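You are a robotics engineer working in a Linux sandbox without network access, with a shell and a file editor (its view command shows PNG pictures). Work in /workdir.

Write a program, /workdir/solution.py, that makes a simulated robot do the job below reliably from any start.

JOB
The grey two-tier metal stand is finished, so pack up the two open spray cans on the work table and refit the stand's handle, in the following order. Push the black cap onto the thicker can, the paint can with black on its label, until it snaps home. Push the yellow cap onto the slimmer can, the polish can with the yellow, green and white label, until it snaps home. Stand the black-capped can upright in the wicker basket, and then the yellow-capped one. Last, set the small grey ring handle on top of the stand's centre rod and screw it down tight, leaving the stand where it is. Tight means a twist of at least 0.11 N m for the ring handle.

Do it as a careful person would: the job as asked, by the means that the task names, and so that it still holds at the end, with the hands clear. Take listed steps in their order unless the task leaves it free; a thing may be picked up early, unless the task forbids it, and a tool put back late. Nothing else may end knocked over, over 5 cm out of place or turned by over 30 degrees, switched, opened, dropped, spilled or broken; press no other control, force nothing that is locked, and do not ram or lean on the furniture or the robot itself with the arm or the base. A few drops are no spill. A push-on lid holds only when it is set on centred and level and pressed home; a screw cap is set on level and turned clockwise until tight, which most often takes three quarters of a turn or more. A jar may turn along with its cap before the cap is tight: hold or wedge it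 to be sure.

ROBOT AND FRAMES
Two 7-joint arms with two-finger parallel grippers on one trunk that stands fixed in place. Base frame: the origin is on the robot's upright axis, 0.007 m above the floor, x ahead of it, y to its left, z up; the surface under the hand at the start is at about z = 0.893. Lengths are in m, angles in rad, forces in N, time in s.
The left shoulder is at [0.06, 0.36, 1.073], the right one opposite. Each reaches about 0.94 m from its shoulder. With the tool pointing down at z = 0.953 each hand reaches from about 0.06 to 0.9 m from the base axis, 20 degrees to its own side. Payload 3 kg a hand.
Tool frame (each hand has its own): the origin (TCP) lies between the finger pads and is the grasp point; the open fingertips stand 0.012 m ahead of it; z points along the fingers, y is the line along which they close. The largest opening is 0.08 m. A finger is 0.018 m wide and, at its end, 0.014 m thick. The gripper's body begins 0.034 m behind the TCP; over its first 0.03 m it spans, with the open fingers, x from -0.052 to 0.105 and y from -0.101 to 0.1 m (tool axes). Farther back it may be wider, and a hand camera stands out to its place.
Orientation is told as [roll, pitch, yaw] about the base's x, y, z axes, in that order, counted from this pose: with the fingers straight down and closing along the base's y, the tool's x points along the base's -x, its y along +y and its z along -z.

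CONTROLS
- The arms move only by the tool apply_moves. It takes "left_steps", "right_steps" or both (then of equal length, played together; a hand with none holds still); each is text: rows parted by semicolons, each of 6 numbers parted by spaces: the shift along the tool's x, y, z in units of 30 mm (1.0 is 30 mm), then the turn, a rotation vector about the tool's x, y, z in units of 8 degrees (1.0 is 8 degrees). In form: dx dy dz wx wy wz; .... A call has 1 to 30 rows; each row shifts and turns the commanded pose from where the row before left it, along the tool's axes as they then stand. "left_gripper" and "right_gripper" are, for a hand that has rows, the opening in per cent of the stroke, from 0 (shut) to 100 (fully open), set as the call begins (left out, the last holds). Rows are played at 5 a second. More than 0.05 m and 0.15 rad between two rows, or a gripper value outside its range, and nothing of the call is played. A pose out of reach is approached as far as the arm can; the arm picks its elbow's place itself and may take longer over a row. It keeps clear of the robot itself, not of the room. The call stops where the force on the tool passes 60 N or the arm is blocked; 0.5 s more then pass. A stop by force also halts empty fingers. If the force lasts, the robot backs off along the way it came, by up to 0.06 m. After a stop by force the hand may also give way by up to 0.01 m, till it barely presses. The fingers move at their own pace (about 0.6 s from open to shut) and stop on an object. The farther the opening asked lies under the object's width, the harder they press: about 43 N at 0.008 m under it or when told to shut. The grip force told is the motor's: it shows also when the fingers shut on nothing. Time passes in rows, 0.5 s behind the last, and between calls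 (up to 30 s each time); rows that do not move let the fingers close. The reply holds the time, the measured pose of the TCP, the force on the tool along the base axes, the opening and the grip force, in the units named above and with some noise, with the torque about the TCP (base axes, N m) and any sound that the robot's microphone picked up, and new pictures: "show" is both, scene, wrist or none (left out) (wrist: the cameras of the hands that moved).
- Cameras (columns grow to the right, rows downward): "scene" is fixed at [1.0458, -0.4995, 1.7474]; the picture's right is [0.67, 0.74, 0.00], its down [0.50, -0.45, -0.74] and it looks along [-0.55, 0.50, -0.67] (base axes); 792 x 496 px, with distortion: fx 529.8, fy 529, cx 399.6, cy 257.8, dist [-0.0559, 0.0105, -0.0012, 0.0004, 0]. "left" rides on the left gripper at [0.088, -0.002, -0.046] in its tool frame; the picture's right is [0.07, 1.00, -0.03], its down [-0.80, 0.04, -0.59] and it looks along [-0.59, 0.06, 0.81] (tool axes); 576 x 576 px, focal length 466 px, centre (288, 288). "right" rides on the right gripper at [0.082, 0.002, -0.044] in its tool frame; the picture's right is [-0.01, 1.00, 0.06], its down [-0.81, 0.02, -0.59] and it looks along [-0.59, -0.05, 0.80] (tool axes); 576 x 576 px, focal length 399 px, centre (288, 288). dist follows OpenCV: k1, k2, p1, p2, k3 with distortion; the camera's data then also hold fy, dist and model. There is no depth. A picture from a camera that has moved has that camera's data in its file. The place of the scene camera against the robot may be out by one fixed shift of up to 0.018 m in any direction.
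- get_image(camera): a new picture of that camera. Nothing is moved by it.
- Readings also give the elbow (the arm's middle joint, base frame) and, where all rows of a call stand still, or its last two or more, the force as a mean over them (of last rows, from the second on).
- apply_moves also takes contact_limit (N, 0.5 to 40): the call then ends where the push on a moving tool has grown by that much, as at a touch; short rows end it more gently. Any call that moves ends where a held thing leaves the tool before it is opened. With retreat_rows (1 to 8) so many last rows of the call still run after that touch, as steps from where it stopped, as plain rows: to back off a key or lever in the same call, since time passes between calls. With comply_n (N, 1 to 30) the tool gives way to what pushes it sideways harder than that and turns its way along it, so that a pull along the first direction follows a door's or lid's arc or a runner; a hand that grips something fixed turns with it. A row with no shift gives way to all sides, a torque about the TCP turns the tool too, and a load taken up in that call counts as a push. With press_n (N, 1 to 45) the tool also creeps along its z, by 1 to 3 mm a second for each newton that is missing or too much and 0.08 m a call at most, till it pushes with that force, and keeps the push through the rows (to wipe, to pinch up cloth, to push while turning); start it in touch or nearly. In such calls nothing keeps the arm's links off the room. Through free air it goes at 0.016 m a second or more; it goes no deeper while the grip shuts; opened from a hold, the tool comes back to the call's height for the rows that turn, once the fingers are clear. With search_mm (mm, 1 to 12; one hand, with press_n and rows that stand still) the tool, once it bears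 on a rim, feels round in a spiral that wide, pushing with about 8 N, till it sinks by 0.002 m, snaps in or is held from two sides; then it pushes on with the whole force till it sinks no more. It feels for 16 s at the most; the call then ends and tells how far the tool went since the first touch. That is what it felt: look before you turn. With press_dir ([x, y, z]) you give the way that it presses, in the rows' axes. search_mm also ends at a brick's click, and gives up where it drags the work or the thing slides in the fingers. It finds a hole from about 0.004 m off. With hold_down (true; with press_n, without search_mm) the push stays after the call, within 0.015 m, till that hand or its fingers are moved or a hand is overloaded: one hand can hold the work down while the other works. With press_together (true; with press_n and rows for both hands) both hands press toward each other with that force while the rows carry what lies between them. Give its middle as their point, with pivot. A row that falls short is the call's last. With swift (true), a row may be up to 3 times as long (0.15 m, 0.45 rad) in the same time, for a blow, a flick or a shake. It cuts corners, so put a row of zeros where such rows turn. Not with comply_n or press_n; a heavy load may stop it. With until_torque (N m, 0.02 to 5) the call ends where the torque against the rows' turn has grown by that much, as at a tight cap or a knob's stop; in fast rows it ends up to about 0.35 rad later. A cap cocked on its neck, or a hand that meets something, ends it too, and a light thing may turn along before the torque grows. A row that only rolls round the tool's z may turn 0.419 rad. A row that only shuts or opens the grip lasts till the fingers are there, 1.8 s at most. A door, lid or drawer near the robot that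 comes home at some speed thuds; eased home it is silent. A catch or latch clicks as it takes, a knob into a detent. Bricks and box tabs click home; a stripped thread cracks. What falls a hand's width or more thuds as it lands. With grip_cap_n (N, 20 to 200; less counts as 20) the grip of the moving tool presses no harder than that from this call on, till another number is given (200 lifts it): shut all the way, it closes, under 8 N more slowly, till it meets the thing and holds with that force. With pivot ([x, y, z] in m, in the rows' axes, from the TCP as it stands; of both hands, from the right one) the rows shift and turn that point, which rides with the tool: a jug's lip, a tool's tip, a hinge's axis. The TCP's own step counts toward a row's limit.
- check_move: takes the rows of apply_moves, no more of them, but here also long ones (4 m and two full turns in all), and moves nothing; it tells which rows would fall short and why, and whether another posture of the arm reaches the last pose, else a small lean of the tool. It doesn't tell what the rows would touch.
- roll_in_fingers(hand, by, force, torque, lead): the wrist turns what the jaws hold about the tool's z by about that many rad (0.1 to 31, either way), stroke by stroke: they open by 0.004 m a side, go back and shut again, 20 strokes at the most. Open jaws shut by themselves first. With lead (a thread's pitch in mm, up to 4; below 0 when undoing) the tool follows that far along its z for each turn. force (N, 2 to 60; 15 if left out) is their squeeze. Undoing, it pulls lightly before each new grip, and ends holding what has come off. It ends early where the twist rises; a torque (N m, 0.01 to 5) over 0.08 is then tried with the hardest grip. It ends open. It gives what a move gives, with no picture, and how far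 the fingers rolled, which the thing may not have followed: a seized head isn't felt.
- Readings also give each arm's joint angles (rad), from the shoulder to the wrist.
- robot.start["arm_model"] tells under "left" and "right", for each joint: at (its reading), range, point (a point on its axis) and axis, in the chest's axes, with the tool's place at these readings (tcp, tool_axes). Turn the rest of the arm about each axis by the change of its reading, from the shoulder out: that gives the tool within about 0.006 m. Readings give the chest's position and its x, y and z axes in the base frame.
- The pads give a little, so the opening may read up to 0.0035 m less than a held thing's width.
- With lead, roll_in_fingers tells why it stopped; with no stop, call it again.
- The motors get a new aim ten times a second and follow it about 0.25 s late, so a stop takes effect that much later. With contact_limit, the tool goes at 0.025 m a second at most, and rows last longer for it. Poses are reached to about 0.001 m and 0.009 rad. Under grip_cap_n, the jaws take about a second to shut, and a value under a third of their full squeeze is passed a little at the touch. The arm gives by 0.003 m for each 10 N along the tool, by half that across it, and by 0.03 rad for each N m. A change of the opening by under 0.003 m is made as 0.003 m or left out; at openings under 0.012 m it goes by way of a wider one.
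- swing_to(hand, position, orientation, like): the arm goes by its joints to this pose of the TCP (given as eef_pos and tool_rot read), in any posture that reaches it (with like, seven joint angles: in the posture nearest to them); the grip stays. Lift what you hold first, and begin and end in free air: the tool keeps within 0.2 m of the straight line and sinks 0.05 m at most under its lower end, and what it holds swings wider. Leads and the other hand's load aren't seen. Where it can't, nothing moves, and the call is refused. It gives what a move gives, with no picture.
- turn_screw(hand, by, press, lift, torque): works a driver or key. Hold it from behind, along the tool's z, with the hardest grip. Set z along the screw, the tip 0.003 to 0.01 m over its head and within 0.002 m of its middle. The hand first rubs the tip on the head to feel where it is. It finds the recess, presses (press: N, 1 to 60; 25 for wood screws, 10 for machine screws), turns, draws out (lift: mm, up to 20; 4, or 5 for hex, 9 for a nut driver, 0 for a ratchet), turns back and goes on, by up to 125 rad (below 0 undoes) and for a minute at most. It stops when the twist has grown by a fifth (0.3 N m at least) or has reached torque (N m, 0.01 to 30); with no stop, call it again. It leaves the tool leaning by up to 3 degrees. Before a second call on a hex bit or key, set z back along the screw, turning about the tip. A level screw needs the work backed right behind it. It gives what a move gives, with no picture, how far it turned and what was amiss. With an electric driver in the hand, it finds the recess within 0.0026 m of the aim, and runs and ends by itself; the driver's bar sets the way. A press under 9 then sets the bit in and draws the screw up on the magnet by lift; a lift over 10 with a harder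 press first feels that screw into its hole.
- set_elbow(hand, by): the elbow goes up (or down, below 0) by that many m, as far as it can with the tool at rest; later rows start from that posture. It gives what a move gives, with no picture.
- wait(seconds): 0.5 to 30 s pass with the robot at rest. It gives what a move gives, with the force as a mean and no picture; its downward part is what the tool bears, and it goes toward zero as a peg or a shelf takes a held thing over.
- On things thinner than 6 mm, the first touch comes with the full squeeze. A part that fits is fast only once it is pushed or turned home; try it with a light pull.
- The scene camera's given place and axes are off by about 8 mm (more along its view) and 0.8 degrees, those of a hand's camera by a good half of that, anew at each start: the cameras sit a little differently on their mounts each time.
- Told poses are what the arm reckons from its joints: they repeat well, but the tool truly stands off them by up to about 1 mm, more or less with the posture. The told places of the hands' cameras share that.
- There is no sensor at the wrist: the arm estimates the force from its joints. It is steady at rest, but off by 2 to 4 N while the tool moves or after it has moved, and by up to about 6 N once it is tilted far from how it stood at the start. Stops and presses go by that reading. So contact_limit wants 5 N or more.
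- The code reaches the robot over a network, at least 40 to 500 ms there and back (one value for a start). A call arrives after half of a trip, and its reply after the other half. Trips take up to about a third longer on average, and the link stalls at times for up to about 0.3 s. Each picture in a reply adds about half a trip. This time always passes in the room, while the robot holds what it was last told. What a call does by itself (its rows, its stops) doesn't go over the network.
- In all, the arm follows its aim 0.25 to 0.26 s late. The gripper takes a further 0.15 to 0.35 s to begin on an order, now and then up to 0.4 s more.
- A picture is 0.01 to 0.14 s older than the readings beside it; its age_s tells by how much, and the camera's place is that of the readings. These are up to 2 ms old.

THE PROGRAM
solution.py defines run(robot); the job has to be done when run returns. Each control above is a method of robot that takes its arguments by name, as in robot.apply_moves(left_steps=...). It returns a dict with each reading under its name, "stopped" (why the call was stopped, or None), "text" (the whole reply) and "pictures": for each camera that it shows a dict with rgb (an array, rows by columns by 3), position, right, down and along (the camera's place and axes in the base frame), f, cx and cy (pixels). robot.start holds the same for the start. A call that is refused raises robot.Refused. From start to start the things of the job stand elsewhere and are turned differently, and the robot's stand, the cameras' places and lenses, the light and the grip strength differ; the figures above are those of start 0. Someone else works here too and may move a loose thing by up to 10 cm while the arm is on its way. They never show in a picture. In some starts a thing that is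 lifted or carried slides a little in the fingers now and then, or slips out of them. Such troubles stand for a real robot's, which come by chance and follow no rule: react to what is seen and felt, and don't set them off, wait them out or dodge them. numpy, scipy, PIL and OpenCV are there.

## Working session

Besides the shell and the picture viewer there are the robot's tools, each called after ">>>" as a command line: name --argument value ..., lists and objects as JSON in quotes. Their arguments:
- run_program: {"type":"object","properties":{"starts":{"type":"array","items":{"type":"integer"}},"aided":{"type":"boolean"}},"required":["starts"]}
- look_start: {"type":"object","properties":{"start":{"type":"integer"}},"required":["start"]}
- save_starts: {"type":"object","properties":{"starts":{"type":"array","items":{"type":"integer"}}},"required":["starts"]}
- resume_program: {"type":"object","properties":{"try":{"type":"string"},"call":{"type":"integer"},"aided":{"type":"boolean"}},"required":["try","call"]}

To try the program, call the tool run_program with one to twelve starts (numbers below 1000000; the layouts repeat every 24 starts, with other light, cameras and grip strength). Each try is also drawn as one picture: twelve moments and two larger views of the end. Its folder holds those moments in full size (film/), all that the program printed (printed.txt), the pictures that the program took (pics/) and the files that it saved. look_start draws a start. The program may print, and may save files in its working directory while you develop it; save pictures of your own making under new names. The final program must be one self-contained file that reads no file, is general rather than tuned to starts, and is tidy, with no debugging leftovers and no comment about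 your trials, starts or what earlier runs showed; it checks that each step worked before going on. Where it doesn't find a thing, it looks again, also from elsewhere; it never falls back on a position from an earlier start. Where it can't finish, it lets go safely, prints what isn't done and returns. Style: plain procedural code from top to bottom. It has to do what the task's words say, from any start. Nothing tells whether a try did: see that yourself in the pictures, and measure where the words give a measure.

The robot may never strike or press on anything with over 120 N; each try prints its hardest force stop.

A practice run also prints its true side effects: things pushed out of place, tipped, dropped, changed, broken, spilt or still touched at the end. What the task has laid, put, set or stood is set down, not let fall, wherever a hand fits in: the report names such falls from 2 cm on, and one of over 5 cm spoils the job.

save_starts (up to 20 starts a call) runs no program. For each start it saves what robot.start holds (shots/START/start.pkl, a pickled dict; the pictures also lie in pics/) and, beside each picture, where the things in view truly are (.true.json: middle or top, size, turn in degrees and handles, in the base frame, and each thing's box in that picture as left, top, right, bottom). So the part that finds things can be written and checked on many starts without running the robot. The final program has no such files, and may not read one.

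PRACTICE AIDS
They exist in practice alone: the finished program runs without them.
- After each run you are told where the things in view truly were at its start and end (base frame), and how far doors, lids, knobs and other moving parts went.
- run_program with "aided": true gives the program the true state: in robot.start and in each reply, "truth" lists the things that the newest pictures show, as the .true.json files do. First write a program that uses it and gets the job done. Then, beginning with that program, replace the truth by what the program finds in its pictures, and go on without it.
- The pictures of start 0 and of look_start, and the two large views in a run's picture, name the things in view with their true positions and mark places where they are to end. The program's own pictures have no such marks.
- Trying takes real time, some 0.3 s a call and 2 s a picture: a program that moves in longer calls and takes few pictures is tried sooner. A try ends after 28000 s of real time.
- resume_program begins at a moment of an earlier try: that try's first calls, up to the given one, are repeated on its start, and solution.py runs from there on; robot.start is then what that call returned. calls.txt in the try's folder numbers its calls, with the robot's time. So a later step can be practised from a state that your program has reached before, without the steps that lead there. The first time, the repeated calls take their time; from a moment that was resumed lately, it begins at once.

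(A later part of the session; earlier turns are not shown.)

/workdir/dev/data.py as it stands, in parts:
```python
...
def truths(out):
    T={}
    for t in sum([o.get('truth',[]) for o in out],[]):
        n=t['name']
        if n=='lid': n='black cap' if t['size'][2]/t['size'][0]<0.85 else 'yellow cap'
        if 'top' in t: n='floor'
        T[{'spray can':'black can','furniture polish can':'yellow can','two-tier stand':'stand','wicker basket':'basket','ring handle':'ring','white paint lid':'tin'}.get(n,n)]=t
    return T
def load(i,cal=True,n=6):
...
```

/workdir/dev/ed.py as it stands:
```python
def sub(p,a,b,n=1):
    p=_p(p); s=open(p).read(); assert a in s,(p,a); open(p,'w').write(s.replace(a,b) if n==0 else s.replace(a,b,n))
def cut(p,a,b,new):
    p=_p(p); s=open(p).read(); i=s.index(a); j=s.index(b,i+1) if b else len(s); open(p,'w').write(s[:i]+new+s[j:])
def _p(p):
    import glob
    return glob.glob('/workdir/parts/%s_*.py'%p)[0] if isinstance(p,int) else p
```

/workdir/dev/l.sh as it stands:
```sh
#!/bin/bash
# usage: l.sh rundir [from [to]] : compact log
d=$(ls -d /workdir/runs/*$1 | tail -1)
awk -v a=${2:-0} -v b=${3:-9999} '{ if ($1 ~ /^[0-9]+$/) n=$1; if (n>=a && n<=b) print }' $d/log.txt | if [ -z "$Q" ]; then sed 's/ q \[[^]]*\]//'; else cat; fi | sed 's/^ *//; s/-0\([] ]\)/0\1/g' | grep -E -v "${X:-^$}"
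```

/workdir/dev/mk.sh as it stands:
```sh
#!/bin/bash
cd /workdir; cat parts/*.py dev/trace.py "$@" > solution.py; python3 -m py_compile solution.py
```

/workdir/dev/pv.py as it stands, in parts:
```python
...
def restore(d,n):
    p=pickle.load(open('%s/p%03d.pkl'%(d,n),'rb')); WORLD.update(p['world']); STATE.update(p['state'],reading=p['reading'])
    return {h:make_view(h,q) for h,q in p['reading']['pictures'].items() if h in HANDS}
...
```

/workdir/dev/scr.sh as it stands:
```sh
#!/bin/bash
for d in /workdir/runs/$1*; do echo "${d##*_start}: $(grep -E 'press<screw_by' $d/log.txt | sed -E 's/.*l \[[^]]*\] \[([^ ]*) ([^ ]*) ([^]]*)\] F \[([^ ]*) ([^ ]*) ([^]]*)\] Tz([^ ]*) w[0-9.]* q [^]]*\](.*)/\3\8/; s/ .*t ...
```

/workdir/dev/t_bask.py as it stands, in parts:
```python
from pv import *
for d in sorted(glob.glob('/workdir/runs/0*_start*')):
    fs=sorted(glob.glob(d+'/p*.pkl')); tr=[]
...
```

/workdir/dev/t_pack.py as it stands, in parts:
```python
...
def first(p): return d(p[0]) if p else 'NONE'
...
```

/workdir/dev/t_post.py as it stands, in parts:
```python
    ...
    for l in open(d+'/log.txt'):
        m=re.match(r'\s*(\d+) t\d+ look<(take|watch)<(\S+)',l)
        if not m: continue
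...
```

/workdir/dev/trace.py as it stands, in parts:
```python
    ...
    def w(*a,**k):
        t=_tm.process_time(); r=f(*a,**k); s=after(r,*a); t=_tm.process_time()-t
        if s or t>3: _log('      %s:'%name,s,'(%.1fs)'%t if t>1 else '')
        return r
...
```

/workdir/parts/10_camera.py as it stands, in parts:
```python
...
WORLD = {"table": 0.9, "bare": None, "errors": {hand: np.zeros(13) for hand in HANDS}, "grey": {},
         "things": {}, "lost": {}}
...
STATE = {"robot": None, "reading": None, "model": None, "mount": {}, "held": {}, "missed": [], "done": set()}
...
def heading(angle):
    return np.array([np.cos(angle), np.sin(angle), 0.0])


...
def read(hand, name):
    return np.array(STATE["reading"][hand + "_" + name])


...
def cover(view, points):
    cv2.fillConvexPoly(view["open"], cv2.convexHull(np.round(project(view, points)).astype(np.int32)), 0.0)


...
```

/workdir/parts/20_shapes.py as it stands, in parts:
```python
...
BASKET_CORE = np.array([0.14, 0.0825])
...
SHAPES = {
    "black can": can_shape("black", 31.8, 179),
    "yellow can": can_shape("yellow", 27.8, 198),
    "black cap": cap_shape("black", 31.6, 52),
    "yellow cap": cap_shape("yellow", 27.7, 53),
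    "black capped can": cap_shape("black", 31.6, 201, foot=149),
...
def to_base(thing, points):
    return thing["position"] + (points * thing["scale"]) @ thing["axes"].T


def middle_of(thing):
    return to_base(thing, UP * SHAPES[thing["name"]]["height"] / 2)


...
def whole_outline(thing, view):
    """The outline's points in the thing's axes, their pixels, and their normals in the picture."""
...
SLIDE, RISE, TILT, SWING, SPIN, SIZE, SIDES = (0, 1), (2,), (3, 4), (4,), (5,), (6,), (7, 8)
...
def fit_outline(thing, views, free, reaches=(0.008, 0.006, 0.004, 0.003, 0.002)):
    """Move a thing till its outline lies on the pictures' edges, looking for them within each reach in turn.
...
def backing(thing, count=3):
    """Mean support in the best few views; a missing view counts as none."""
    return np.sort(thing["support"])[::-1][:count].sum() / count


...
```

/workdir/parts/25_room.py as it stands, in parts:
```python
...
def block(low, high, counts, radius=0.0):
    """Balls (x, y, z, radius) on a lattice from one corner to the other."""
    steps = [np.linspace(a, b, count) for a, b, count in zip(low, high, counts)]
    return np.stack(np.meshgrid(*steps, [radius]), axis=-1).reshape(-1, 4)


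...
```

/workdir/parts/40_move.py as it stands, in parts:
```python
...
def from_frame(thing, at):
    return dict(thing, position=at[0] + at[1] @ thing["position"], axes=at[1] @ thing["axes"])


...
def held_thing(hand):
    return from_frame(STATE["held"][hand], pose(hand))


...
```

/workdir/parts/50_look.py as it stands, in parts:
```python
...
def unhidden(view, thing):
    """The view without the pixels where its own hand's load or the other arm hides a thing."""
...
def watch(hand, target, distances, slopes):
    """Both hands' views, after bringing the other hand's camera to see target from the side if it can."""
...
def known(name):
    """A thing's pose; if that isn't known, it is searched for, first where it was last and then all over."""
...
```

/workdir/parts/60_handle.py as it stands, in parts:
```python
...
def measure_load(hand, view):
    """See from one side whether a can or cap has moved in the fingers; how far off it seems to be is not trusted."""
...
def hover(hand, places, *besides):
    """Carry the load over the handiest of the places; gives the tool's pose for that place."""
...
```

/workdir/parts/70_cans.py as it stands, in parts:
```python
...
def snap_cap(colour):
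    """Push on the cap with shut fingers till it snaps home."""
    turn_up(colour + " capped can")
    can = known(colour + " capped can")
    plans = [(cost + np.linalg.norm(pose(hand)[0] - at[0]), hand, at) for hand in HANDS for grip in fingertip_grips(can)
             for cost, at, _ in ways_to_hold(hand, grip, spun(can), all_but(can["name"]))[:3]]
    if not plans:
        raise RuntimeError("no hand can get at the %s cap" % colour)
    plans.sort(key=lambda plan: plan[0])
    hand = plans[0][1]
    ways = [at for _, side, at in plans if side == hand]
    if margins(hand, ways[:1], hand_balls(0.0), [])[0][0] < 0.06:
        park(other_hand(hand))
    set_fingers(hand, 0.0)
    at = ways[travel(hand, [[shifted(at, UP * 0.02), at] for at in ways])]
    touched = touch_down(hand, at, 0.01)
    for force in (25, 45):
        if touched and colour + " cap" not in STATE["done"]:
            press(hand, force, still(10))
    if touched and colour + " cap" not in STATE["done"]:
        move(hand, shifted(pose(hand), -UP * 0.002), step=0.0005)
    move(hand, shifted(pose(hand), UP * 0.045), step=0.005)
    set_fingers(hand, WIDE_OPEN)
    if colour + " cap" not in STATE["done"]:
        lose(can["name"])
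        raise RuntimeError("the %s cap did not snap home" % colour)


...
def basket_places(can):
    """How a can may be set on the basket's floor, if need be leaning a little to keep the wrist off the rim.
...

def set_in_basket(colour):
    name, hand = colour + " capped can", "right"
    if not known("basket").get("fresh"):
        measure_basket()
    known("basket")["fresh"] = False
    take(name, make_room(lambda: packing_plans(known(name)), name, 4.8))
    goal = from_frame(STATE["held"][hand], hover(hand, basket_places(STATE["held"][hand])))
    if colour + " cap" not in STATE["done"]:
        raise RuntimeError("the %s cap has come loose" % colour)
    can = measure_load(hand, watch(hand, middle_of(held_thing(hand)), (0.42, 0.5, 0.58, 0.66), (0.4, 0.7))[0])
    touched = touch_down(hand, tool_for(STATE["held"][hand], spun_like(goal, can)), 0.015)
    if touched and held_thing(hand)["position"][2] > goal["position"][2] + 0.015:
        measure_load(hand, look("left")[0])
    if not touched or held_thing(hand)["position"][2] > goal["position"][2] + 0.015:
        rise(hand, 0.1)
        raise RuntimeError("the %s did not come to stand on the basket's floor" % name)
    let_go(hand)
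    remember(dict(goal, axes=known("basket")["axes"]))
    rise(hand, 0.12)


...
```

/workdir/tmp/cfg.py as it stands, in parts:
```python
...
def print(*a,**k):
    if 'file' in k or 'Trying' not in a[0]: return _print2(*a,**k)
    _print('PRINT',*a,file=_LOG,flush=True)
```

```bash
cd /workdir/dev && cat > t_moved.py <<'E'
from pv import *
import re
for d in sorted(glob.glob('/workdir/runs/0*_start*')):
    fs=sorted(glob.glob(d+'/p*.pkl'))
    if len(fs)<15 or int(d.split('/')[-1][:3])<int(sys.argv[1]): continue
    log=open(d+'/log.txt').read().split('\n'); first={}; n=0; pend=None
    for l in log:
        m=re.match(r' *(\d+) t',l)
        if m:
            n=int(m.group(1))
            if pend and 'set_fingers<take' in l and 'w80' not in l and 'w79' not in l: first.setdefault(pend,n); pend=None
        m=re.match(r' +take (.*?) [lr] c',l)
        if m: pend=m.group(1).replace('capped ','')
    last={}
    for f in fs:
        c=int(f[-7:-4]); r=pickle.load(open(f,'rb'))['reading']; T=truths([r])
        for k,t in T.items():
            if 'centre' not in t or c>first.get(k,9999): continue
            p=np.array(t['centre'])
            if k in last and np.linalg.norm(p-last[k][0])>0.012: print(d[-11:],k,'calls',last[k][1],c,np.round(1e3*(p-last[k][0])))
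            last[k]=(p,c)
E
python3 t_moved.py 30; cd ..; dev/l.sh 040_start18 14 70 | grep -v "raise_elbow\|look<" | cut -c1-150
```

```text
030_start50 basket calls 114 127 [  6. -12.   1.]
031_start60 basket calls 155 172 [-148.   32.   -5.]
033_start61 basket calls 133 146 [ 15. -35.   0.]
033_start61 plastic scraper calls 133 146 [ 11. -29.   0.]
035_start70 stand calls 460 473 [9. 8. 0.]
035_start75 basket calls 242 256 [ -6. -30.   0.]
036_start80 stand calls 227 229 [-2. -1. 16.]
036_start83 basket calls 151 164 [ 13. -12.  -2.]
036_start83 stand calls 242 244 [-1. -2. 15.]
036_start86 stand calls 174 186 [18.  2.  0.]
036_start87 stand calls 246 257 [10. 43.  0.]
036_start88 stand calls 193 205 [16.  5.  0.]
037_start93 stand calls 231 233 [ 1.  0. 13.]
037_start95 basket calls 132 144 [-14.  -5.   0.]
037_start98 stand calls 267 269 [ 1.  0. 16.]
040_start15 stand calls 212 214 [-1. -1. 18.]
040_start97 stand calls 221 223 [ 1.  0. 12.]
14 t65 set_fingers<take<take l [513 -162 920] [0 0 -40] F [1 1 1] Tz-0.04 w62.5
15 t66 go<take<take l [512 -163 933] [0 0 -40] F [1 0 0] Tz-0.06 w62.5
17 t68 go<travel<hover l [512 -162 1043] [0 0 -40] F [1 0 0] Tz-0.14 w20.6 STOP 4 (left hand): the held thing left the tool
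18 t69 check_load<go<travel l [512 -163 1043] [0 0 -40] F [0 0 0] Tz-0.04 w0.0
19 t70 set_fingers<check_load<go l [512 -163 1043] [0 0 -40] F [0 0 0] Tz-0.04 w79.8
PRINT Trying again, since the black cap slipped out of the fingers.
20 t74 rise<look_round<known l [512 -162 1227] [0 0 -40] F [0 0 1] Tz-0.13 w79.8
22 t78 go<travel<park l [340 415 1396] [0 0 0] F [-1 0 0] Tz-0.02 w79.8
24 t81 go<travel<point_camera r [331 -105 1287] [2 -5 -29] F [-1 -1 -2] Tz-0.02 w80.0
28 t86 go<travel<point_camera r [409 -210 1273] [-5 4 27] F [0 1 -1] Tz-0.06 w80.0
31 t89 go<travel<point_camera r [454 -344 1287] [2 -5 61] F [-1 0 0] Tz0.09 w80.0
remember: black cap [570 -75 946] m0.79 s0.961 err[2.6 1.8 0.7] tilt 180.0/180 
take black cap l c2.5 t-60 r c3.0 t30
35 t97 go<travel<park r [338 -414 1396] [0 0 0] F [-1 -1 0] Tz-0.05 w80.0
38 t105 go<travel<take l [480 -89 1074] [27 23 -60] F [-1 0 1] Tz-0.10 w79.8
39 t108 go<travel<take l [538 -143 972] [-1 60 -113] F [-1 0 -1] Tz-0.11 w79.8
remember: black cap [568 -77 946] m0.92 s0.961 err[0.6 -0.3 0.7] tilt 180.0/180 
41 t110 go<take<take l [547 -135 966] [0 60 -110] F [-2 0 -1] Tz-0.24 w79.8
42 t114 take<take<turn_up l [567 -77 931] [1 60 -109] F [-1 0 -1] Tz-0.15 w79.8
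43 t115 set_fingers<take<take l [567 -77 931] [0 60 -110] F [0 1 0] Tz-0.18 w62.3
44 t116 go<take<take l [568 -78 945] [0 60 -110] F [0 1 -2] Tz-0.23 w62.3
46 t120 go<travel<hover l [552 -231 954] [0 -20 -120] F [2 1 0] Tz0.01 w62.3
47 t121 touch_down<set_down<turn_up l [551 -232 945] [0 -20 -120] F [1 1 1] Tz0.26 w62.3
48 t124 touch_down<set_down<turn_up l [551 -232 934] [0 -20 -120] F [1 1 1] Tz0.12 w62.3 STOP 10 (left hand): touch
49 t125 check_load<touch_down<set_down l [551 -232 934] [0 -20 -120] F [1 1 1] Tz0.11 w62.3
remember: black cap [558 -219 935] m-1.00 s0.961 err[-20.8 -163.2 10.9] tilt 100.0/180 
50 t126 set_fingers<let_go<set_down l [551 -232 934] [0 -20 -120] F [1 0 1] Tz0.11 w80.0
51 t127 let_go<set_down<turn_up l [555 -225 952] [0 -20 -120] F [1 0 0] Tz0.05 w80.0
52 t128 let_go<set_down<turn_up l [565 -207 1008] [0 -20 -120] F [1 0 1] Tz-0.16 w80.0
remember: black cap [559 -218 927] m-1.00 s0.961 err[-20.5 -163.0 7.0] tilt 90.0/180 
backing: black cap 0.32 
PRINT Trying again, since the black cap is not where it should be.
54 t132 rise<look_round<known l [565 -207 1167] [0 -20 -120] F [1 0 -1] Tz-0.15 w80.0
56 t137 go<travel<park l [343 417 1393] [0 0 0] F [1 0 0] Tz0.09 w80.0
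57 t143 park<look_round<known l [342 417 1393] [0 0 0] F [1 0 0] Tz0.02 w80.0
59 t146 go<travel<point_camera r [392 -133 1288] [-2 -5 -32] F [-1 0 0] Tz0.00 w80.0
63 t151 go<travel<point_camera r [452 -267 1271] [4 5 2] F [-1 1 0] Tz-0.07 w80.0
66 t155 go<travel<point_camera r [474 -387 1288] [-1 -5 58] F [-2 0 0] Tz-0.02 w80.0
remember: black cap [558 -207 927] m0.90 s0.961 err[-0.2 0.2 0.0] tilt 90.0/90 
take black cap r c1.0 t10 r c1.0 t20
70 t162 go<travel<take r [560 -233 1011] [10 0 61] F [-1 0 0] Tz-0.04 w80.0
```

```bash
cd /workdir && ls runs | tail -3 && grep -n "def side_grips" -A9 parts/60_handle.py && sed -n '/^def find_basket/,$p' parts/30_find.py && cat dev/packall.sh dev/t_case.py
```

```text
040_start21
040_start22
040_start97
27:def side_grips(can):
28-    """The grips on a capped can that keep the wrist highest.
29-
30-    The pads hold the body, since a cap is easily levered off, and if it can be well below the cap's edge.
31-    """
32-    shape = SHAPES[can["name"]]
33-    return [dict(grip, cost=cost) for lower, cost in ((0.014, 0.0), (0.0, 0.5))
34-            for grip in axis_grips(can, range(-66, -91, -2), (shape["grip"] - lower) / shape["height"])[:1]]
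35-
36-
def find_basket(views):
    """The basket with its size and tilt, from where the views agree on wicker; None if they show none."""
    step = 0.005
    grid = level_grid((0.2, -1.0), (1.2, 0.4), step, WORLD["table"] + 0.11)
    pixels = [project(view, grid) for view in views]
    seen = np.array([sample(view["open"], spots) for view, spots in zip(views, pixels)])
    wicker = np.array([sample(view["tones"], spots)[..., 3] for view, spots in zip(views, pixels)])
    labels, count = ndimage.label((wicker * seen).sum(axis=0) > 0.6 * seen.sum(axis=0) + 0.2)
    if not count:
        return None
    cells = grid[labels == 1 + np.argmax(np.bincount(labels.ravel())[1:])][:, :2]
    middle, sides, degrees = cv2.minAreaRect(cells.astype(np.float32))
    if min(sides) < 0.12:
        return None
    along = np.radians(degrees) + np.pi / 2 * (sides[1] > sides[0])
    size = [np.clip(max(sides) / 0.36, 0.9, 1.1), np.clip(min(sides) / 0.245, 0.9, 1.1), 1.0]
    return fit_basket(make_thing("basket", [*middle, WORLD["table"]], frame(UP, heading(along)), size), views, SIDES)


def fit_basket(basket, views, sides):
    """Fit the basket's rim; its depth then follows from its lowest corner resting on the table."""
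    basket = fit_outline(basket, views, SLIDE + SPIN + sides, (0.05, 0.04, 0.03))
    basket = fit_outline(basket, views, SLIDE + RISE + TILT + SPIN + sides, (0.03, 0.025, 0.02, 0.015, 0.01, 0.008))
    normal, rim = basket["axes"][:, 2], to_base(basket, UP * SHAPES["basket"]["height"])
    foot = WORLD["table"] + np.abs(basket["axes"][2, :2]) @ (BASKET_CORE + 0.01)
    depth = (rim[2] - foot) / normal[2]
    return dict(basket, position=rim - depth * normal, merit=backing(basket, (len(views) + 3) // 4),
                scale=np.append(basket["scale"][:2], depth / SHAPES["basket"]["height"]))


#!/bin/bash
cd /workdir/dev; (python3 t_pack.py "range(12)" > ../tmp/a.txt &  python3 t_pack.py "range(36,48)" > ../tmp/b.txt; wait); cat ../tmp/a.txt ../tmp/b.txt | sed 's/->\[[^]]*\] //g; s/| hub.*meet/| meet/; s/ \+/ /g; s/.cap:. c[0-9.]* t[-0-9]* //g'
# usage: t_case.py run "name" "calls" "statement"
from t_pack import *
from pv import restore,rundir
V=[]
for n in eval(sys.argv[3]): V+=list(restore(rundir(sys.argv[1]),n).values())
name=sys.argv[2]
if name not in WORLD['things']: seek(name,V,around(WORLD['lost'][name]['position'],0.28))
t=time.time()
try: exec(sys.argv[4])
except RuntimeError as e: S.append('FAIL %s'%e)
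print(*S,'%.1fs'%(time.time()-t))
```

```bash
cd /workdir/dev && sed -n '/^def restore/,/^if __name/p' pv.py; cat > t_bh.py <<'E'
from t_pack import *
from pv import restore,rundir
import re,glob
rng=np.random.default_rng(0)
for d in sorted(glob.glob('/workdir/runs/0[34][70]_start*'))[-int(sys.argv[1]):]:
    L=open(d+'/log.txt').read().split('\n')
    for i,l in enumerate(L):
        if 'look<watch<set_in_basket' in l:
            n=int(l.split()[0]); V=restore(d,n); b=WORLD['things']['basket']; out=[]
            for s in (0,0.04,0.1):
                sh=s*heading(rng.uniform(0,6.3)); g=dict(b,position=b['position']+sh)
                f=fit_outline(g,[unhidden(V['left'],g)],SLIDE+SPIN,(0.05,0.04,0.03,0.02,0.012))
                st=fit_outline(g,[unhidden(V['left'],g)],SLIDE+SPIN,(0.012,0.012))
                out.append('%3.0f sup %.2f/%.2f'%(1e3*np.linalg.norm(f['position']-g['position']),backing(f,1),backing(st,1)))
            print(d[-11:],n,' | '.join(out))
E
python3 t_bh.py 20
```

```text
def restore(d,n):
    p=pickle.load(open('%s/p%03d.pkl'%(d,n),'rb')); WORLD.update(p['world']); STATE.update(p['state'],reading=p['reading'])
    return {h:make_view(h,q) for h,q in p['reading']['pictures'].items() if h in HANDS}
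def rundir(s): return sorted(glob.glob('/workdir/runs/*%s'%s))[-1]
def over(v,things,tag=''):
    im=np.ascontiguousarray(v['rgb'][...,::-1]); im=np.clip(im*min(2.5,110/im.mean()),0,255).astype(np.uint8)
    cv2.drawContours(im,cv2.findContours((v['open']<0.5).astype(np.uint8),cv2.RETR_LIST,cv2.CHAIN_APPROX_NONE)[0],-1,(0,255,0),1)
    for th in things:
        for q in outline(th,v)[1]: cv2.circle(im,tuple(q.round().astype(int).tolist()),2,(0,0,255),-1)
    im=np.ascontiguousarray(im[::-1,::-1]); cv2.putText(im,tag,(5,565),0,0.9,(0,255,0),2); return im
if __name__=='__main__':
037_start92 95   2 sup 0.65/0.66 |   4 sup 0.24/0.24 |   1 sup 0.03/0.03
037_start92 131   8 sup 0.98/0.92 |  20 sup 0.38/0.00 |   2 sup 0.00/0.00
037_start93 96   7 sup 0.68/0.60 |   8 sup 0.60/0.05 |   5 sup 0.06/0.03
037_start93 131   9 sup 0.77/0.76 |  13 sup 0.44/0.24 |   9 sup 0.47/0.25
037_start94 113   6 sup 0.89/0.84 |   4 sup 0.32/0.08 |   5 sup 0.30/0.00
037_start94 149  12 sup 0.76/0.76 |  14 sup 0.73/0.49 |   7 sup 0.21/0.17
037_start95 97   5 sup 1.00/0.97 |  12 sup 0.46/0.29 |   4 sup 0.05/0.05
037_start95 132   3 sup 0.60/0.60 |   2 sup 0.30/0.18 |   4 sup 0.14/0.14
037_start96 117   3 sup 0.95/0.86 |   5 sup 0.00/0.00 |   1 sup 0.14/0.13
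037_start96 150  10 sup 0.83/0.81 |  18 sup 0.50/0.03 |   1 sup 0.01/0.01
037_start98 150   2 sup 1.00/1.00 |  10 sup 0.40/0.30 |   5 sup 0.04/0.02
037_start98 188   2 sup 0.77/0.79 |  12 sup 0.26/0.17 |   1 sup 0.00/0.00
037_start99 94   7 sup 0.98/0.95 |   7 sup 0.43/0.39 |   3 sup 0.26/0.00
037_start99 130   4 sup 0.67/0.72 |  19 sup 0.42/0.05 |   2 sup 0.00/0.00
040_start12 99   6 sup 0.98/0.90 |  12 sup 0.10/0.00 |   2 sup 0.00/0.00
040_start12 133   7 sup 0.62/0.60 |   6 sup 0.52/0.29 |   8 sup 0.12/0.08
040_start13 194   1 sup 0.73/0.73 |  10 sup 0.25/0.03 |   7 sup 0.20/0.00
040_start13 228   3 sup 0.60/0.56 |   8 sup 0.20/0.03 |   0 sup 0.00/0.00
040_start14 174   4 sup 0.70/0.67 |  11 sup 0.02/0.00 |   3 sup 0.02/0.03
040_start14 306   3 sup 0.74/0.74 |   8 sup 0.49/0.42 |   0 sup 0.05/0.05
040_start15 97   1 sup 0.60/0.53 |   5 sup 0.50/0.22 |   0 sup 0.00/0.00
040_start15 133   3 sup 1.00/0.98 |  13 sup 0.47/0.16 |   1 sup 0.00/0.00
040_start16 102   8 sup 1.00/0.90 |   6 sup 0.44/0.44 |   1 sup 0.00/0.00
040_start16 136   2 sup 0.23/0.31 |   4 sup 0.32/0.12 |   2 sup 0.12/0.09
040_start17 117   4 sup 0.56/0.44 |   4 sup 0.71/0.64 |   7 sup 0.51/0.28
040_start17 156   2 sup 0.21/0.18 |   6 sup 0.23/0.00 |   0 sup 0.00/0.00
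040_start18 165   3 sup 1.00/0.98 |   9 sup 0.31/0.07 |   2 sup 0.55/0.51
040_start18 200   4 sup 0.83/0.83 |  17 sup 0.29/0.11 |  14 sup 0.27/0.20
040_start19 86   3 sup 0.95/0.97 |   9 sup 0.54/0.41 |   8 sup 0.05/0.00
040_start19 120  11 sup 1.00/0.95 |  13 sup 0.07/0.07 |   5 sup 0.01/0.00
040_start20 93   1 sup 0.57/0.56 |   1 sup 0.00/0.00 |   0 sup 0.00/0.00
040_start20 129   1 sup 0.11/0.11 |   1 sup 0.00/0.00 |   0 sup 0.00/0.00
040_start21 159   5 sup 0.61/0.58 |   2 sup 0.47/0.54 |   0 sup 0.00/0.00
040_start21 194   5 sup 0.75/0.74 |   7 sup 0.55/0.53 |   1 sup 0.09/0.07
040_start22 143   1 sup 0.65/0.65 |   4 sup 0.41/0.41 |   0 sup 0.00/0.00
040_start22 178   8 sup 0.85/0.78 |  15 sup 0.53/0.21 |   9 sup 0.21/0.00
040_start97 115   4 sup 0.86/0.89 |   4 sup 0.39/0.40 |   1 sup 0.04/0.00
040_start97 157   1 sup 0.45/0.45 |   1 sup 0.40/0.41 |   0 sup 0.00/0.00
```

```bash
cd /workdir && for s in 12 13 14 15 16 17 18 19 20 21 22 97; do echo "$s $(grep -m8 remember runs/040_start$s/log.txt | sed -E 's/ +remember: ([a-z ]*) \[([-0-9]*) ([-0-9]*).*/\1 \2,\3;/' | grep -v tin | tr '\n' ' ')"; done
```

```text
12 basket 581,-589; stand 687,245; yellow can 687,69; black can 882,-222; yellow cap 475,39; black cap 519,-157; ring 503,146; 
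13 basket 649,-565; stand 633,358; yellow can 711,104; black can 896,43; yellow cap 566,103; black cap 543,-104; ring 496,186; 
14 basket 621,-654; stand 642,296; yellow can 809,13; black can 972,-248; yellow cap 599,5; black cap 545,-182; ring 518,97; 
15 basket 548,-359; stand 531,328; yellow can 835,25; black can 596,-17; yellow cap 518,57; black cap 517,-134; ring 486,158; 
16 basket 601,-400; stand 629,315; yellow can 892,-173; black can 866,-401; yellow cap 646,12; black cap 587,-152; ring 588,123; 
17 basket 602,-361; stand 528,372; yellow can 875,-51; black can 777,-71; yellow cap 576,-24; black cap 570,-119; ring 548,166; 
18 basket 603,-575; stand 590,302; yellow can 896,-127; black can 616,-29; yellow cap 460,-23; black cap 512,-162; ring 496,136; 
19 basket 554,-304; stand 472,413; yellow can 640,-45; black can 861,-69; yellow cap 547,100; black cap 497,-73; ring 471,226; 
20 basket 583,-334; stand 587,379; yellow can 641,-128; black can 795,-12; yellow cap 548,85; black cap 523,-111; ring 451,185; 
21 basket 555,-428; stand 584,293; yellow can 775,-253; black can 896,-171; yellow cap 584,-17; black cap 527,-185; ring 506,101; 
22 basket 558,-380; stand 613,339; yellow can 742,-78; black can 700,-179; yellow cap 587,-8; black cap 518,-144; ring 502,129; 
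97 basket 763,-522; stand 496,433; yellow can 773,85; black can 891,33; yellow cap 640,82; black cap 608,-44; ring 526,238; 
```

```bash
cd /workdir/dev && sed -n '/^def wicker_hull/,/^def true_camera/p;/^def cover/,/^def project/p' ../parts/10_camera.py; cat > t_bh.py <<'E'
from t_pack import *
from pv import restore,rundir
import re,glob
rng=np.random.default_rng(0); R=[]
def stray(g,view):
    view=unhidden(view,g); w=(view['tones'][...,3]>0.5)*view['open']
    cover(view,to_base(g,whole_outline(g,view)[0]))
    return (w*view['open']).sum()/(w.sum()+5000)
for d in sorted(glob.glob('/workdir/runs/0[34][670]_start*'))[-int(sys.argv[1]):]:
    L=open(d+'/log.txt').read().split('\n')
    for i,l in enumerate(L):
        if 'look<watch<set_in_basket' in l:
            n=int(l.split()[0]); V=restore(d,n); b=WORLD['things']['basket']
            R.append([stray(dict(b,position=b['position']+s*heading(rng.uniform(0,6.3))),V['left']) for s in (0,0.04,0.07,0.1)])
R=np.array(R); print(len(R)); print(np.percentile(R,[0,10,25,50,75,90,97,100],axis=0).T.round(2))
E
python3 t_bh.py 36
```

```text
def wicker_hull(tones):
    """The convex hull of the largest patch that is rough and warm like wicker."""
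    rough = blur(np.abs(tones[..., 0] - blur(tones[..., 0], 2)), 2)
    wicker = ((rough > 0.018) & (tones[..., 1] > 0.2) & (tones[..., 1] < 0.9)).astype(np.uint8)
    for operation, radius in ((cv2.MORPH_CLOSE, 3), (cv2.MORPH_OPEN, 2)):
        wicker = cv2.morphologyEx(wicker, operation, disc(radius))
    wicker = cv2.morphologyEx(ndimage.binary_fill_holes(wicker).astype(np.uint8), cv2.MORPH_OPEN, disc(18))
    patches = cv2.findContours(wicker, cv2.RETR_EXTERNAL, cv2.CHAIN_APPROX_SIMPLE)[0]
    hull = np.zeros_like(wicker)
    if patches:
        cv2.fillConvexPoly(hull, cv2.convexHull(max(patches, key=cv2.contourArea)), 1)
    return hull


def tones_of(hand, rgb):
    """Four images: brightness, warmth and greenness against the camera's usual grey, and where wicker shows."""
    red, green, blue = cv2.split(np.log(blur(rgb, 0.8) + 15))
    tones = np.dstack([(red + green + blue) / 3, blur(red - blue, 0.7), blur(green - (red + blue) / 2, 0.7)])
    tones -= WORLD["grey"].setdefault(hand, np.percentile(tones[::8, ::8], 40, axis=(0, 1)))
    return np.dstack([tones, blur(wicker_hull(tones), 2)])


def make_view(hand, picture):
    """A hand camera's picture with the images that the finders work on."""
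    return place_camera({
        "hand": hand, "rgb": picture["rgb"], "tones": tones_of(hand, picture["rgb"]), "f": picture["f"],
        "centre": np.array([picture["cx"], picture["cy"]]) - 0.5, "tool": told_pose(hand),
        "opening": read(hand, "width"), "chain": arm_chain(hand, read(hand, "joint angles")),
        "told": (np.array(picture["position"]), np.column_stack([picture[k] for k in ("right", "down", "along")]))})


def true_camera(view, errors):
def cover(view, points):
    cv2.fillConvexPoly(view["open"], cv2.convexHull(np.round(project(view, points)).astype(np.int32)), 0.0)


def project(view, points):
70
[[0.31 0.37 0.4  0.68 0.71 0.74 0.76 0.77]
 [0.18 0.39 0.54 0.72 0.75 0.77 0.81 0.87]
 [0.02 0.53 0.61 0.7  0.8  0.84 0.86 0.91]
 [0.07 0.3  0.56 0.74 0.85 0.87 0.9  0.92]]
```

```bash
cd /workdir/dev && sed -i 's/    cover(view,to_base(g,whole_outline(g,view)\[0\]))/    cover(view,to_base(g,block((*(-BASKET_CORE-0.045),0),(*(BASKET_CORE+0.045),0.13),(2,2,2))[:,:3]))/' t_bh.py && python3 t_bh.py 36
```

```text
70
[[0.   0.   0.   0.   0.   0.01 0.03 0.1 ]
 [0.   0.02 0.03 0.05 0.06 0.09 0.12 0.12]
 [0.   0.04 0.09 0.15 0.18 0.2  0.21 0.22]
 [0.04 0.11 0.17 0.25 0.28 0.31 0.35 0.43]]
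```

```bash
cd /workdir/dev && cat > e_.py <<'E'
from ed import *
sub(60,'((0.014, 0.0), (0.0, 0.5))','((0.014, 0.0), (0.005, 0.5), (0.0, 1.5))')
sub(70,'''def set_in_basket(colour):''','''def confirm_basket(view):
    """Give up the step if a view shows much wicker beside the basket, unless that has proved a false alarm before."""
    basket = known("basket")
    view, corner = unhidden(view, basket), BASKET_CORE + 0.045
    wicker = view["tones"][..., 3] * view["open"]
    cover(view, to_base(basket, block((*-corner, 0), (*corner, SHAPES["basket"]["height"]), (2, 2, 2))[:, :3]))
    if np.sum(wicker * view["open"]) > 0.1 * wicker.sum() + 500 and not basket.get("doubted"):
        basket["doubted"] = True
        raise RuntimeError("the basket is not where it should be")


def set_in_basket(colour):''')
sub(70,'''    can = measure_load(hand, watch(hand, middle_of(held_thing(hand)), (0.42, 0.5, 0.58, 0.66), (0.4, 0.7))[0])
''','''    view = watch(hand, middle_of(held_thing(hand)), (0.42, 0.5, 0.58, 0.66), (0.4, 0.7))[0]
    can = measure_load(hand, view)
    confirm_basket(view)
''')
sub(70,'''    goal = from_frame(STATE["held"][hand], hover(hand, basket_places(STATE["held"][hand])))
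    if colour + " cap" not in STATE["done"]:
        raise RuntimeError("the %s cap has come loose" % colour)
''','''    if colour + " cap" not in STATE["done"]:
        raise RuntimeError("the %s cap has come loose" % colour)
    goal = from_frame(STATE["held"][hand], hover(hand, basket_places(STATE["held"][hand])))
''')
E
python3 e_.py; cd ..; grep -h " pop" runs/03[3-9]*/log.txt runs/040*/log.txt | cut -c1-60; dev/mk.sh; (cd dev; timeout 550 ./packall.sh 2>&1 | tail -26 | sed -E 's/ tw[^|]*(\||$)/ |/g' | cut -c1-110)
```

```text
109 t252 go<travel<hover r [682 -285 1264] [-20 82 -91] F [-
150 t338 go<travel<hover r [789 -236 1353] [0 72 -102] F [1 
 86 t216 go<travel<hover r [463 -328 1149] [1 78 -30] F [-1 
144 t356 go<travel<hover r [670 -394 1158] [0 67 72] F [1 -1
135 t337 go<travel<hover r [625 -138 1191] [0 76 113] F [-1 
280 t661 go<go<travel l [503 -38 1110] [-5 -14 -61] F [1 2 -
 58 t171 set_fingers<let_go<set_cap_on r [647 89 1087] [0 0 
 58 t159 set_fingers<let_go<set_cap_on r [642 -127 1090] [-0
209 t502 go<travel<hover r [754 -437 1219] [7 69 -111] F [2 
107 t244 set_fingers<take<take r [446 -18 1035] [1 74 97] F 
 0 bcan:r c1.1 t30 | bcan:r c2.8 t-80 | ycan:r c2.0 t-74 | meet47 [ 0.6 -0.05 0.2 ] 17.8s
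 1 | bcan:r c3.3 t-80 | ycan:r c2.5 t-68 | meet63 [ 0.55 -0.05 0.2 ] 2.5s
 2 bcan:r c1.7 t-45 | bcan:r c2.8 t-82 | ycan:r c1.7 t-72 | meet59 [ 0.55 -0.05 0.2 ] 9.4s
 3 | bcan:r c3.6 t-76 | ycan:r c1.9 t-72 | meet43 [ 0.55 -0.05 0.24] 5.2s
 4 bcan:r c1.5 t30 | bcan:r c2.7 t-78 | ycan:r c2.3 t-66 | meet55 [ 0.55 -0.05 0.2 ] 16.5s
 5 | bcan:r c1.6 t-74 | ycan:r c2.4 t-74 | meet56 [ 0.55 -0.05 0.2 ] 3.2s
 6 bcan:r c1.6 t-45 | bcan:r c3.5 t-84 | ycan:r c2.4 t-74 | meet42 [ 0.55 -0.05 0.2 ] 18.2s
 7 | bcan:r c3.7 t-80 | ycan:r c1.8 t-70 | meet23 [ 0.5 -0.05 0.28] 5.1s
 8 | bcan:r c2.9 t-74 | ycan:r c2.4 t-72 | meet63 [ 0.55 -0.05 0.2 ] 3.0s
 9 ycan:r c1.7 t-30 | bcan:r c2.7 t-78 | ycan:r c2.5 t-68 | meet59 [ 0.55 -0.05 0.2 ] 13.8s
10 bcan:r c2.1 t-45 | bcan:r c2.7 t-82 | ycan:r c2.0 t-74 | meet57 [ 0.55 -0.05 0.2 ] 26.1s
11 ycan:l c2.9 t60 | bcan:r c3.5 t-76 | ycan:r c2.9 t-72 | meet64 [ 0.55 -0.05 0.2 ] 12.7s
36 | bcan:r c2.4 t-76 | ycan:r c2.2 t-72 | meet52 [ 0.55 -0.1 0.2 ] 4.2s
37 bcan:l c1.7 t45 | bcan:r c2.4 t-84 | ycan:r c2.3 t-70 | meet58 [ 0.55 -0.1 0.2 ] 9.9s
38 bcan:r c2.0 t45 | bcan:r c2.8 t-78 | ycan:r c2.3 t-72 | meet50 [ 0.55 -0.15 0.2 ] 9.1s
39 | bcan:r c3.1 t-78 | ycan:r c2.2 t-74 | meet32 [ 0.55 -0.05 0.28] 5.5s
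40 bcan:r c1.3 t-30 | bcan:r c3.7 t-78 | ycan:r c2.6 t-70 | meet48 [ 0.55 -0.1 0.2 ] 16.3s
41 bcan:r c2.8 t-82 | bcan:r c2.9 t-82 | ycan:r c2.4 t-68 | meet50 [ 0.55 -0.1 0.2 ] 11.7s
42 | bcan:r c1.7 t-76 | ycan:r c2.1 t-72 | meet43 [ 0.55 -0.15 0.2 ] 4.2s
43 | bcan:r c3.6 t-78 | ycan:r c1.9 t-72 | meet41 [0.6 0. 0.2] 5.1s
44 | bcan:r c2.5 t-80 | ycan:r c1.6 t-74 | meet48 [ 0.55 -0.1 0.2 ] 5.6s
45 | bcan:r c3.0 t-78 | ycan:r c1.7 t-66 | meet42 [ 0.55 -0.15 0.2 ] 6.1s
46 bcan:r c0.6 t-0 | bcan:r c2.6 t-74 | ycan:r c1.8 t-72 | meet49 [ 0.55 -0.1 0.2 ] 18.8s
47 | bcan:r c2.4 t-82 | ycan:r c1.8 t-70 | meet61 [ 0.55 -0.05 0.2 ] 3.1s
```

```bash
cd /workdir/dev && cat > e_.py <<'E'
from ed import *
sub(70,'''    if colour + " cap" not in STATE["done"]:
        raise RuntimeError("the %s cap has come loose" % colour)
    goal = from_frame(STATE["held"][hand], hover(hand, basket_places(STATE["held"][hand])))
''','''    goal = from_frame(STATE["held"][hand], hover(hand, basket_places(STATE["held"][hand])))
    if colour + " cap" not in STATE["done"]:
        raise RuntimeError("the %s cap has come loose" % colour)
''')
E
python3 e_.py; cd ..; dev/mk.sh
```

```text
(no output)
```

>>> run_program --starts '[23,24,25,26,27,28,29,30,31,32,33,34]' --aided true

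```text
start 23: the program ran to its end; ended at 560 s after 244 calls; force stops 0; side effects: none; picture: runs/041_start23/film.png
truly, at the start (base frame, m): spray can middle [0.833, -0.074, 0.997], turned 140.0 degrees; furniture polish can middle [0.624, 0.134, 1.002], turned 23.0 degrees; wicker basket top [0.672, -0.491, 0.93], turned 77.0 degrees; two-tier stand middle [0.563, 0.419, 1.055], turned 97.0 degrees
truly, at the end (base frame, m): spray can middle [0.649, -0.399, 1.012], turned 154.0 degrees; furniture polish can middle [0.712, -0.48, 1.025], turned -8.0 degrees; wicker basket top [0.662, -0.509, 0.932], turned 75.0 degrees; two-tier stand middle [0.561, 0.419, 1.055], turned 90.0 degrees; ring handle middle [0.561, 0.419, 1.24], turned -40.0 degrees; lid middle [0.652, -0.388, 1.097], turned -123.0 degrees

start 24: the program ran to its end; ended at 629 s after 277 calls; force stops 0; side effects: none; picture: runs/041_start24/film.png
truly, at the start (base frame, m): spray can middle [0.857, -0.113, 0.984], turned 68.0 degrees; furniture polish can middle [0.667, 0.19, 0.997], turned -24.0 degrees; wicker basket top [0.588, -0.272, 0.9], turned -177.0 degrees; two-tier stand middle [0.562, 0.425, 1.043], turned 105.0 degrees; lid middle [0.527, -0.03, 0.919], turned 55.0 degrees
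truly, at the end (base frame, m): spray can middle [0.682, -0.303, 0.991], turned 32.0 degrees; furniture polish can middle [0.493, -0.244, 1.004], turned -25.0 degrees; wicker basket top [0.588, -0.272, 0.9], turned -177.0 degrees; two-tier stand middle [0.565, 0.425, 1.043], turned 103.0 degrees; ring handle middle [0.565, 0.425, 1.228], turned -35.0 degrees; lid middle [0.493, -0.244, 1.103], turned 40.0 degrees

start 25: the program ran to its end; ended at 643 s after 256 calls; force stops 0; side effects: none; picture: runs/041_start25/film.png
truly, at the start (base frame, m): spray can middle [0.891, 0.033, 0.994], turned 164.0 degrees; furniture polish can middle [0.772, 0.085, 0.994], turned -106.0 degrees; wicker basket top [0.763, -0.52, 0.93], turned 76.0 degrees; two-tier stand middle [0.496, 0.433, 1.052], turned 179.0 degrees
truly, at the end (base frame, m): spray can middle [0.788, -0.416, 1.01], turned 169.0 degrees; furniture polish can middle [0.785, -0.534, 1.024], turned -159.0 degrees; two-tier stand middle [0.499, 0.436, 1.052], turned 177.0 degrees; ring handle middle [0.499, 0.436, 1.237], turned -31.0 degrees

start 26: the program ran to its end; ended at 734 s after 277 calls; force stops 0; side effects: none; picture: runs/041_start26/film.png
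truly, at the start (base frame, m): spray can middle [0.906, -0.229, 1.0], turned -53.0 degrees; furniture polish can middle [0.891, -0.093, 1.006], turned 41.0 degrees; wicker basket top [0.649, -0.575, 0.936], turned 55.0 degrees; two-tier stand middle [0.648, 0.356, 1.057], turned 100.0 degrees
truly, at the end (base frame, m): spray can middle [0.679, -0.464, 1.017], turned 12.0 degrees; furniture polish can middle [0.711, -0.562, 1.031], turned -5.0 degrees; wicker basket top [0.649, -0.575, 0.937], turned 55.0 degrees; two-tier stand middle [0.652, 0.358, 1.057], turned 98.0 degrees; ring handle middle [0.652, 0.358, 1.242], turned -41.0 degrees

start 27: the program ran to its end; ended at 740 s after 307 calls; force stops 0; side effects: none; picture: runs/041_start27/film.png
truly, at the start (base frame, m): spray can middle [0.934, -0.139, 0.989], turned -108.0 degrees; furniture polish can middle [0.799, -0.046, 1.002], turned 140.0 degrees; wicker basket top [0.545, -0.357, 0.91], turned 174.0 degrees; two-tier stand middle [0.608, 0.355, 1.052], turned -91.0 degrees
truly, at the end (base frame, m): spray can middle [0.473, -0.385, 0.997], turned 127.0 degrees; furniture polish can middle [0.575, -0.395, 1.01], turned 41.0 degrees; two-tier stand middle [0.606, 0.357, 1.052], turned -97.0 degrees; ring handle middle [0.606, 0.357, 1.237], turned -43.0 degrees; lid middle [0.473, -0.385, 1.078], turned 71.0 degrees; lid middle [0.575, -0.395, 1.105], turned 96.0 degrees
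Trying again, since the black cap slipped out of the fingers.
Trying again, since the black can slipped out of the fingers.

start 28: the program ran to its end; ended at 619 s after 256 calls; force stops 0; side effects: none; picture: runs/041_start28/film.png
truly, at the start (base frame, m): spray can middle [0.903, -0.186, 0.979], turned 159.0 degrees; furniture polish can middle [0.787, 0.168, 0.981], turned -68.0 degrees; wicker basket top [0.626, -0.322, 0.899], turned -179.0 degrees; two-tier stand middle [0.72, 0.414, 1.04], turned 177.0 degrees; lid middle [0.575, -0.104, 0.916], turned 84.0 degrees; wicker basket middle [0.626, -0.322, 0.957], turned -179.0 degrees; lid middle [0.556, 0.11, 0.915], turned 99.0 degrees; ring handle middle [0.536, 0.201, 0.896], turned 85.0 degrees
truly, at the end (base frame, m): spray can middle [0.533, -0.36, 0.987], turned 67.0 degrees; furniture polish can middle [0.661, -0.281, 0.989], turned -24.0 degrees; wicker basket top [0.626, -0.322, 0.899], turned -179.0 degrees; two-tier stand middle [0.718, 0.406, 1.04], turned 168.0 degrees; lid middle [0.533, -0.36, 1.07], turned 18.0 degrees; ring handle middle [0.718, 0.406, 1.226], turned -49.0 degrees

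start 29: the program ran to its end; ended at 598 s after 269 calls; force stops 0; side effects: none; picture: runs/041_start29/film.png
truly, at the start (base frame, m): spray can middle [0.673, 0.03, 0.977], turned -156.0 degrees; furniture polish can middle [0.837, 0.019, 0.996], turned 167.0 degrees; wicker basket top [0.717, -0.554, 0.92], turned 94.0 degrees; two-tier stand middle [0.499, 0.38, 1.043], turned -175.0 degrees
truly, at the end (base frame, m): spray can middle [0.712, -0.455, 0.995], turned -157.0 degrees; furniture polish can middle [0.743, -0.574, 1.025], turned 137.0 degrees; wicker basket top [0.717, -0.554, 0.92], turned 94.0 degrees; two-tier stand middle [0.499, 0.381, 1.043], turned -175.0 degrees; ring handle middle [0.499, 0.381, 1.228], turned -31.0 degrees

start 30: the program ran to its end; ended at 702 s after 289 calls; force stops 0; side effects: none; picture: runs/041_start30/film.png
truly, at the start (base frame, m): spray can middle [0.875, -0.064, 1.001], turned 116.0 degrees; furniture polish can middle [0.658, 0.17, 1.01], turned 60.0 degrees; wicker basket top [0.609, -0.327, 0.913], turned -174.0 degrees; two-tier stand middle [0.451, 0.376, 1.055], turned 172.0 degrees; wicker basket middle [0.609, -0.327, 0.971], turned -174.0 degrees; plastic scraper middle [0.63, -0.571, 0.918], turned 104.0 degrees; lid middle [0.529, -0.112, 0.933], turned 91.0 degrees
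truly, at the end (base frame, m): spray can middle [0.527, -0.37, 1.009], turned 3.0 degrees; furniture polish can middle [0.666, -0.286, 1.018], turned 63.0 degrees; wicker basket top [0.609, -0.327, 0.913], turned -174.0 degrees; two-tier stand middle [0.457, 0.381, 1.055], turned 173.0 degrees; ring handle middle [0.457, 0.381, 1.24], turned -28.0 degrees; lid middle [0.527, -0.37, 1.099], turned 43.0 degrees; lid middle [0.666, -0.286, 1.119], turned 142.0 degrees

start 31: the program ran to its end; ended at 612 s after 246 calls; force stops 0; side effects: none; picture: runs/041_start31/film.png
truly, at the start (base frame, m): spray can middle [0.874, -0.1, 0.99], turned 86.0 degrees; furniture polish can middle [0.647, 0.089, 0.996], turned -38.0 degrees; wicker basket top [0.539, -0.306, 0.907], turned -175.0 degrees; two-tier stand middle [0.578, 0.265, 1.049], turned -84.0 degrees; ring handle middle [0.41, 0.116, 0.905], turned 110.0 degrees; lid middle [0.467, 0.021, 0.925], turned 96.0 degrees
truly, at the end (base frame, m): spray can middle [0.447, -0.282, 0.998], turned 155.0 degrees; furniture polish can middle [0.569, -0.269, 1.004], turned -17.0 degrees; wicker basket top [0.539, -0.306, 0.907], turned -175.0 degrees; two-tier stand middle [0.584, 0.265, 1.049], turned -89.0 degrees; ring handle middle [0.584, 0.265, 1.235], turned -45.0 degrees; lid middle [0.447, -0.282, 1.083], turned -177.0 degrees; lid middle [0.569, -0.269, 1.096], turned 118.0 degrees

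start 32: the program ran to its end; ended at 1248 s after 595 calls; force stops 0; side effects: none; picture: runs/041_start32/film.png
truly, at the start (base frame, m): spray can middle [0.748, -0.087, 0.989], turned 13.0 degrees; furniture polish can middle [0.86, 0.019, 1.005], turned -81.0 degrees; wicker basket top [0.68, -0.477, 0.933], turned 102.0 degrees; two-tier stand middle [0.557, 0.446, 1.055], turned 10.0 degrees
truly, at the end (base frame, m): spray can middle [0.655, -0.368, 1.005], turned 54.0 degrees; furniture polish can middle [0.705, -0.498, 1.037], turned -91.0 degrees; wicker basket top [0.679, -0.477, 0.934], turned 102.0 degrees; two-tier stand middle [0.561, 0.445, 1.055], turned 7.0 degrees; ring handle middle [0.561, 0.445, 1.24], turned -35.0 degrees; lid middle [0.653, -0.359, 1.082], turned 134.0 degrees
Trying again, since the right hand did not reach its place.
Trying again, since the ring slipped out of the fingers.
Trying again, since the fingers did not close on the ring as they should.
Trying again, since the fingers did not close on the ring as they should.
Trying again, since the left hand did not reach its place.
Trying again, since the ring slipped out of the fingers.
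Trying again, since the fingers did not close on the ring as they should.
Trying again, since the fingers did not close on the ring as they should.
Trying again, since the fingers did not close on the ring as they should.
Trying again, since the ring slipped out of the fingers.

start 33: the program ran to its end; ended at 687 s after 271 calls; force stops 0; side effects: none; picture: runs/041_start33/film.png
truly, at the start (base frame, m): spray can middle [0.719, -0.046, 0.987], turned -61.0 degrees; furniture polish can middle [0.877, -0.024, 0.992], turned 141.0 degrees; wicker basket top [0.703, -0.488, 0.925], turned 73.0 degrees; two-tier stand middle [0.468, 0.389, 1.047], turned -176.0 degrees; lid middle [0.496, 0.114, 0.923], turned 67.0 degrees
truly, at the end (base frame, m): spray can middle [0.699, -0.378, 1.004], turned -73.0 degrees; furniture polish can middle [0.717, -0.514, 1.023], turned 2.0 degrees; wicker basket top [0.702, -0.487, 0.926], turned 73.0 degrees; two-tier stand middle [0.473, 0.393, 1.047], turned -180.0 degrees; ring handle middle [0.473, 0.393, 1.233], turned -32.0 degrees

start 34: the program ran to its end; ended at 699 s after 277 calls; force stops 0; side effects: none; picture: runs/041_start34/film.png
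truly, at the start (base frame, m): spray can middle [0.961, -0.259, 1.004], turned 100.0 degrees; furniture polish can middle [0.936, -0.027, 1.015], turned 84.0 degrees; wicker basket top [0.679, -0.319, 0.917], turned -174.0 degrees; two-tier stand middle [0.699, 0.31, 1.06], turned -168.0 degrees; wicker basket middle [0.679, -0.319, 0.97], turned -174.0 degrees
truly, at the end (base frame, m): spray can middle [0.591, -0.298, 1.011], turned 67.0 degrees; furniture polish can middle [0.705, -0.284, 1.022], turned 52.0 degrees; wicker basket top [0.679, -0.319, 0.917], turned -174.0 degrees; two-tier stand middle [0.689, 0.312, 1.06], turned -173.0 degrees; ring handle middle [0.689, 0.312, 1.245], turned -49.0 degrees; lid middle [0.591, -0.298, 1.099], turned 76.0 degrees
```

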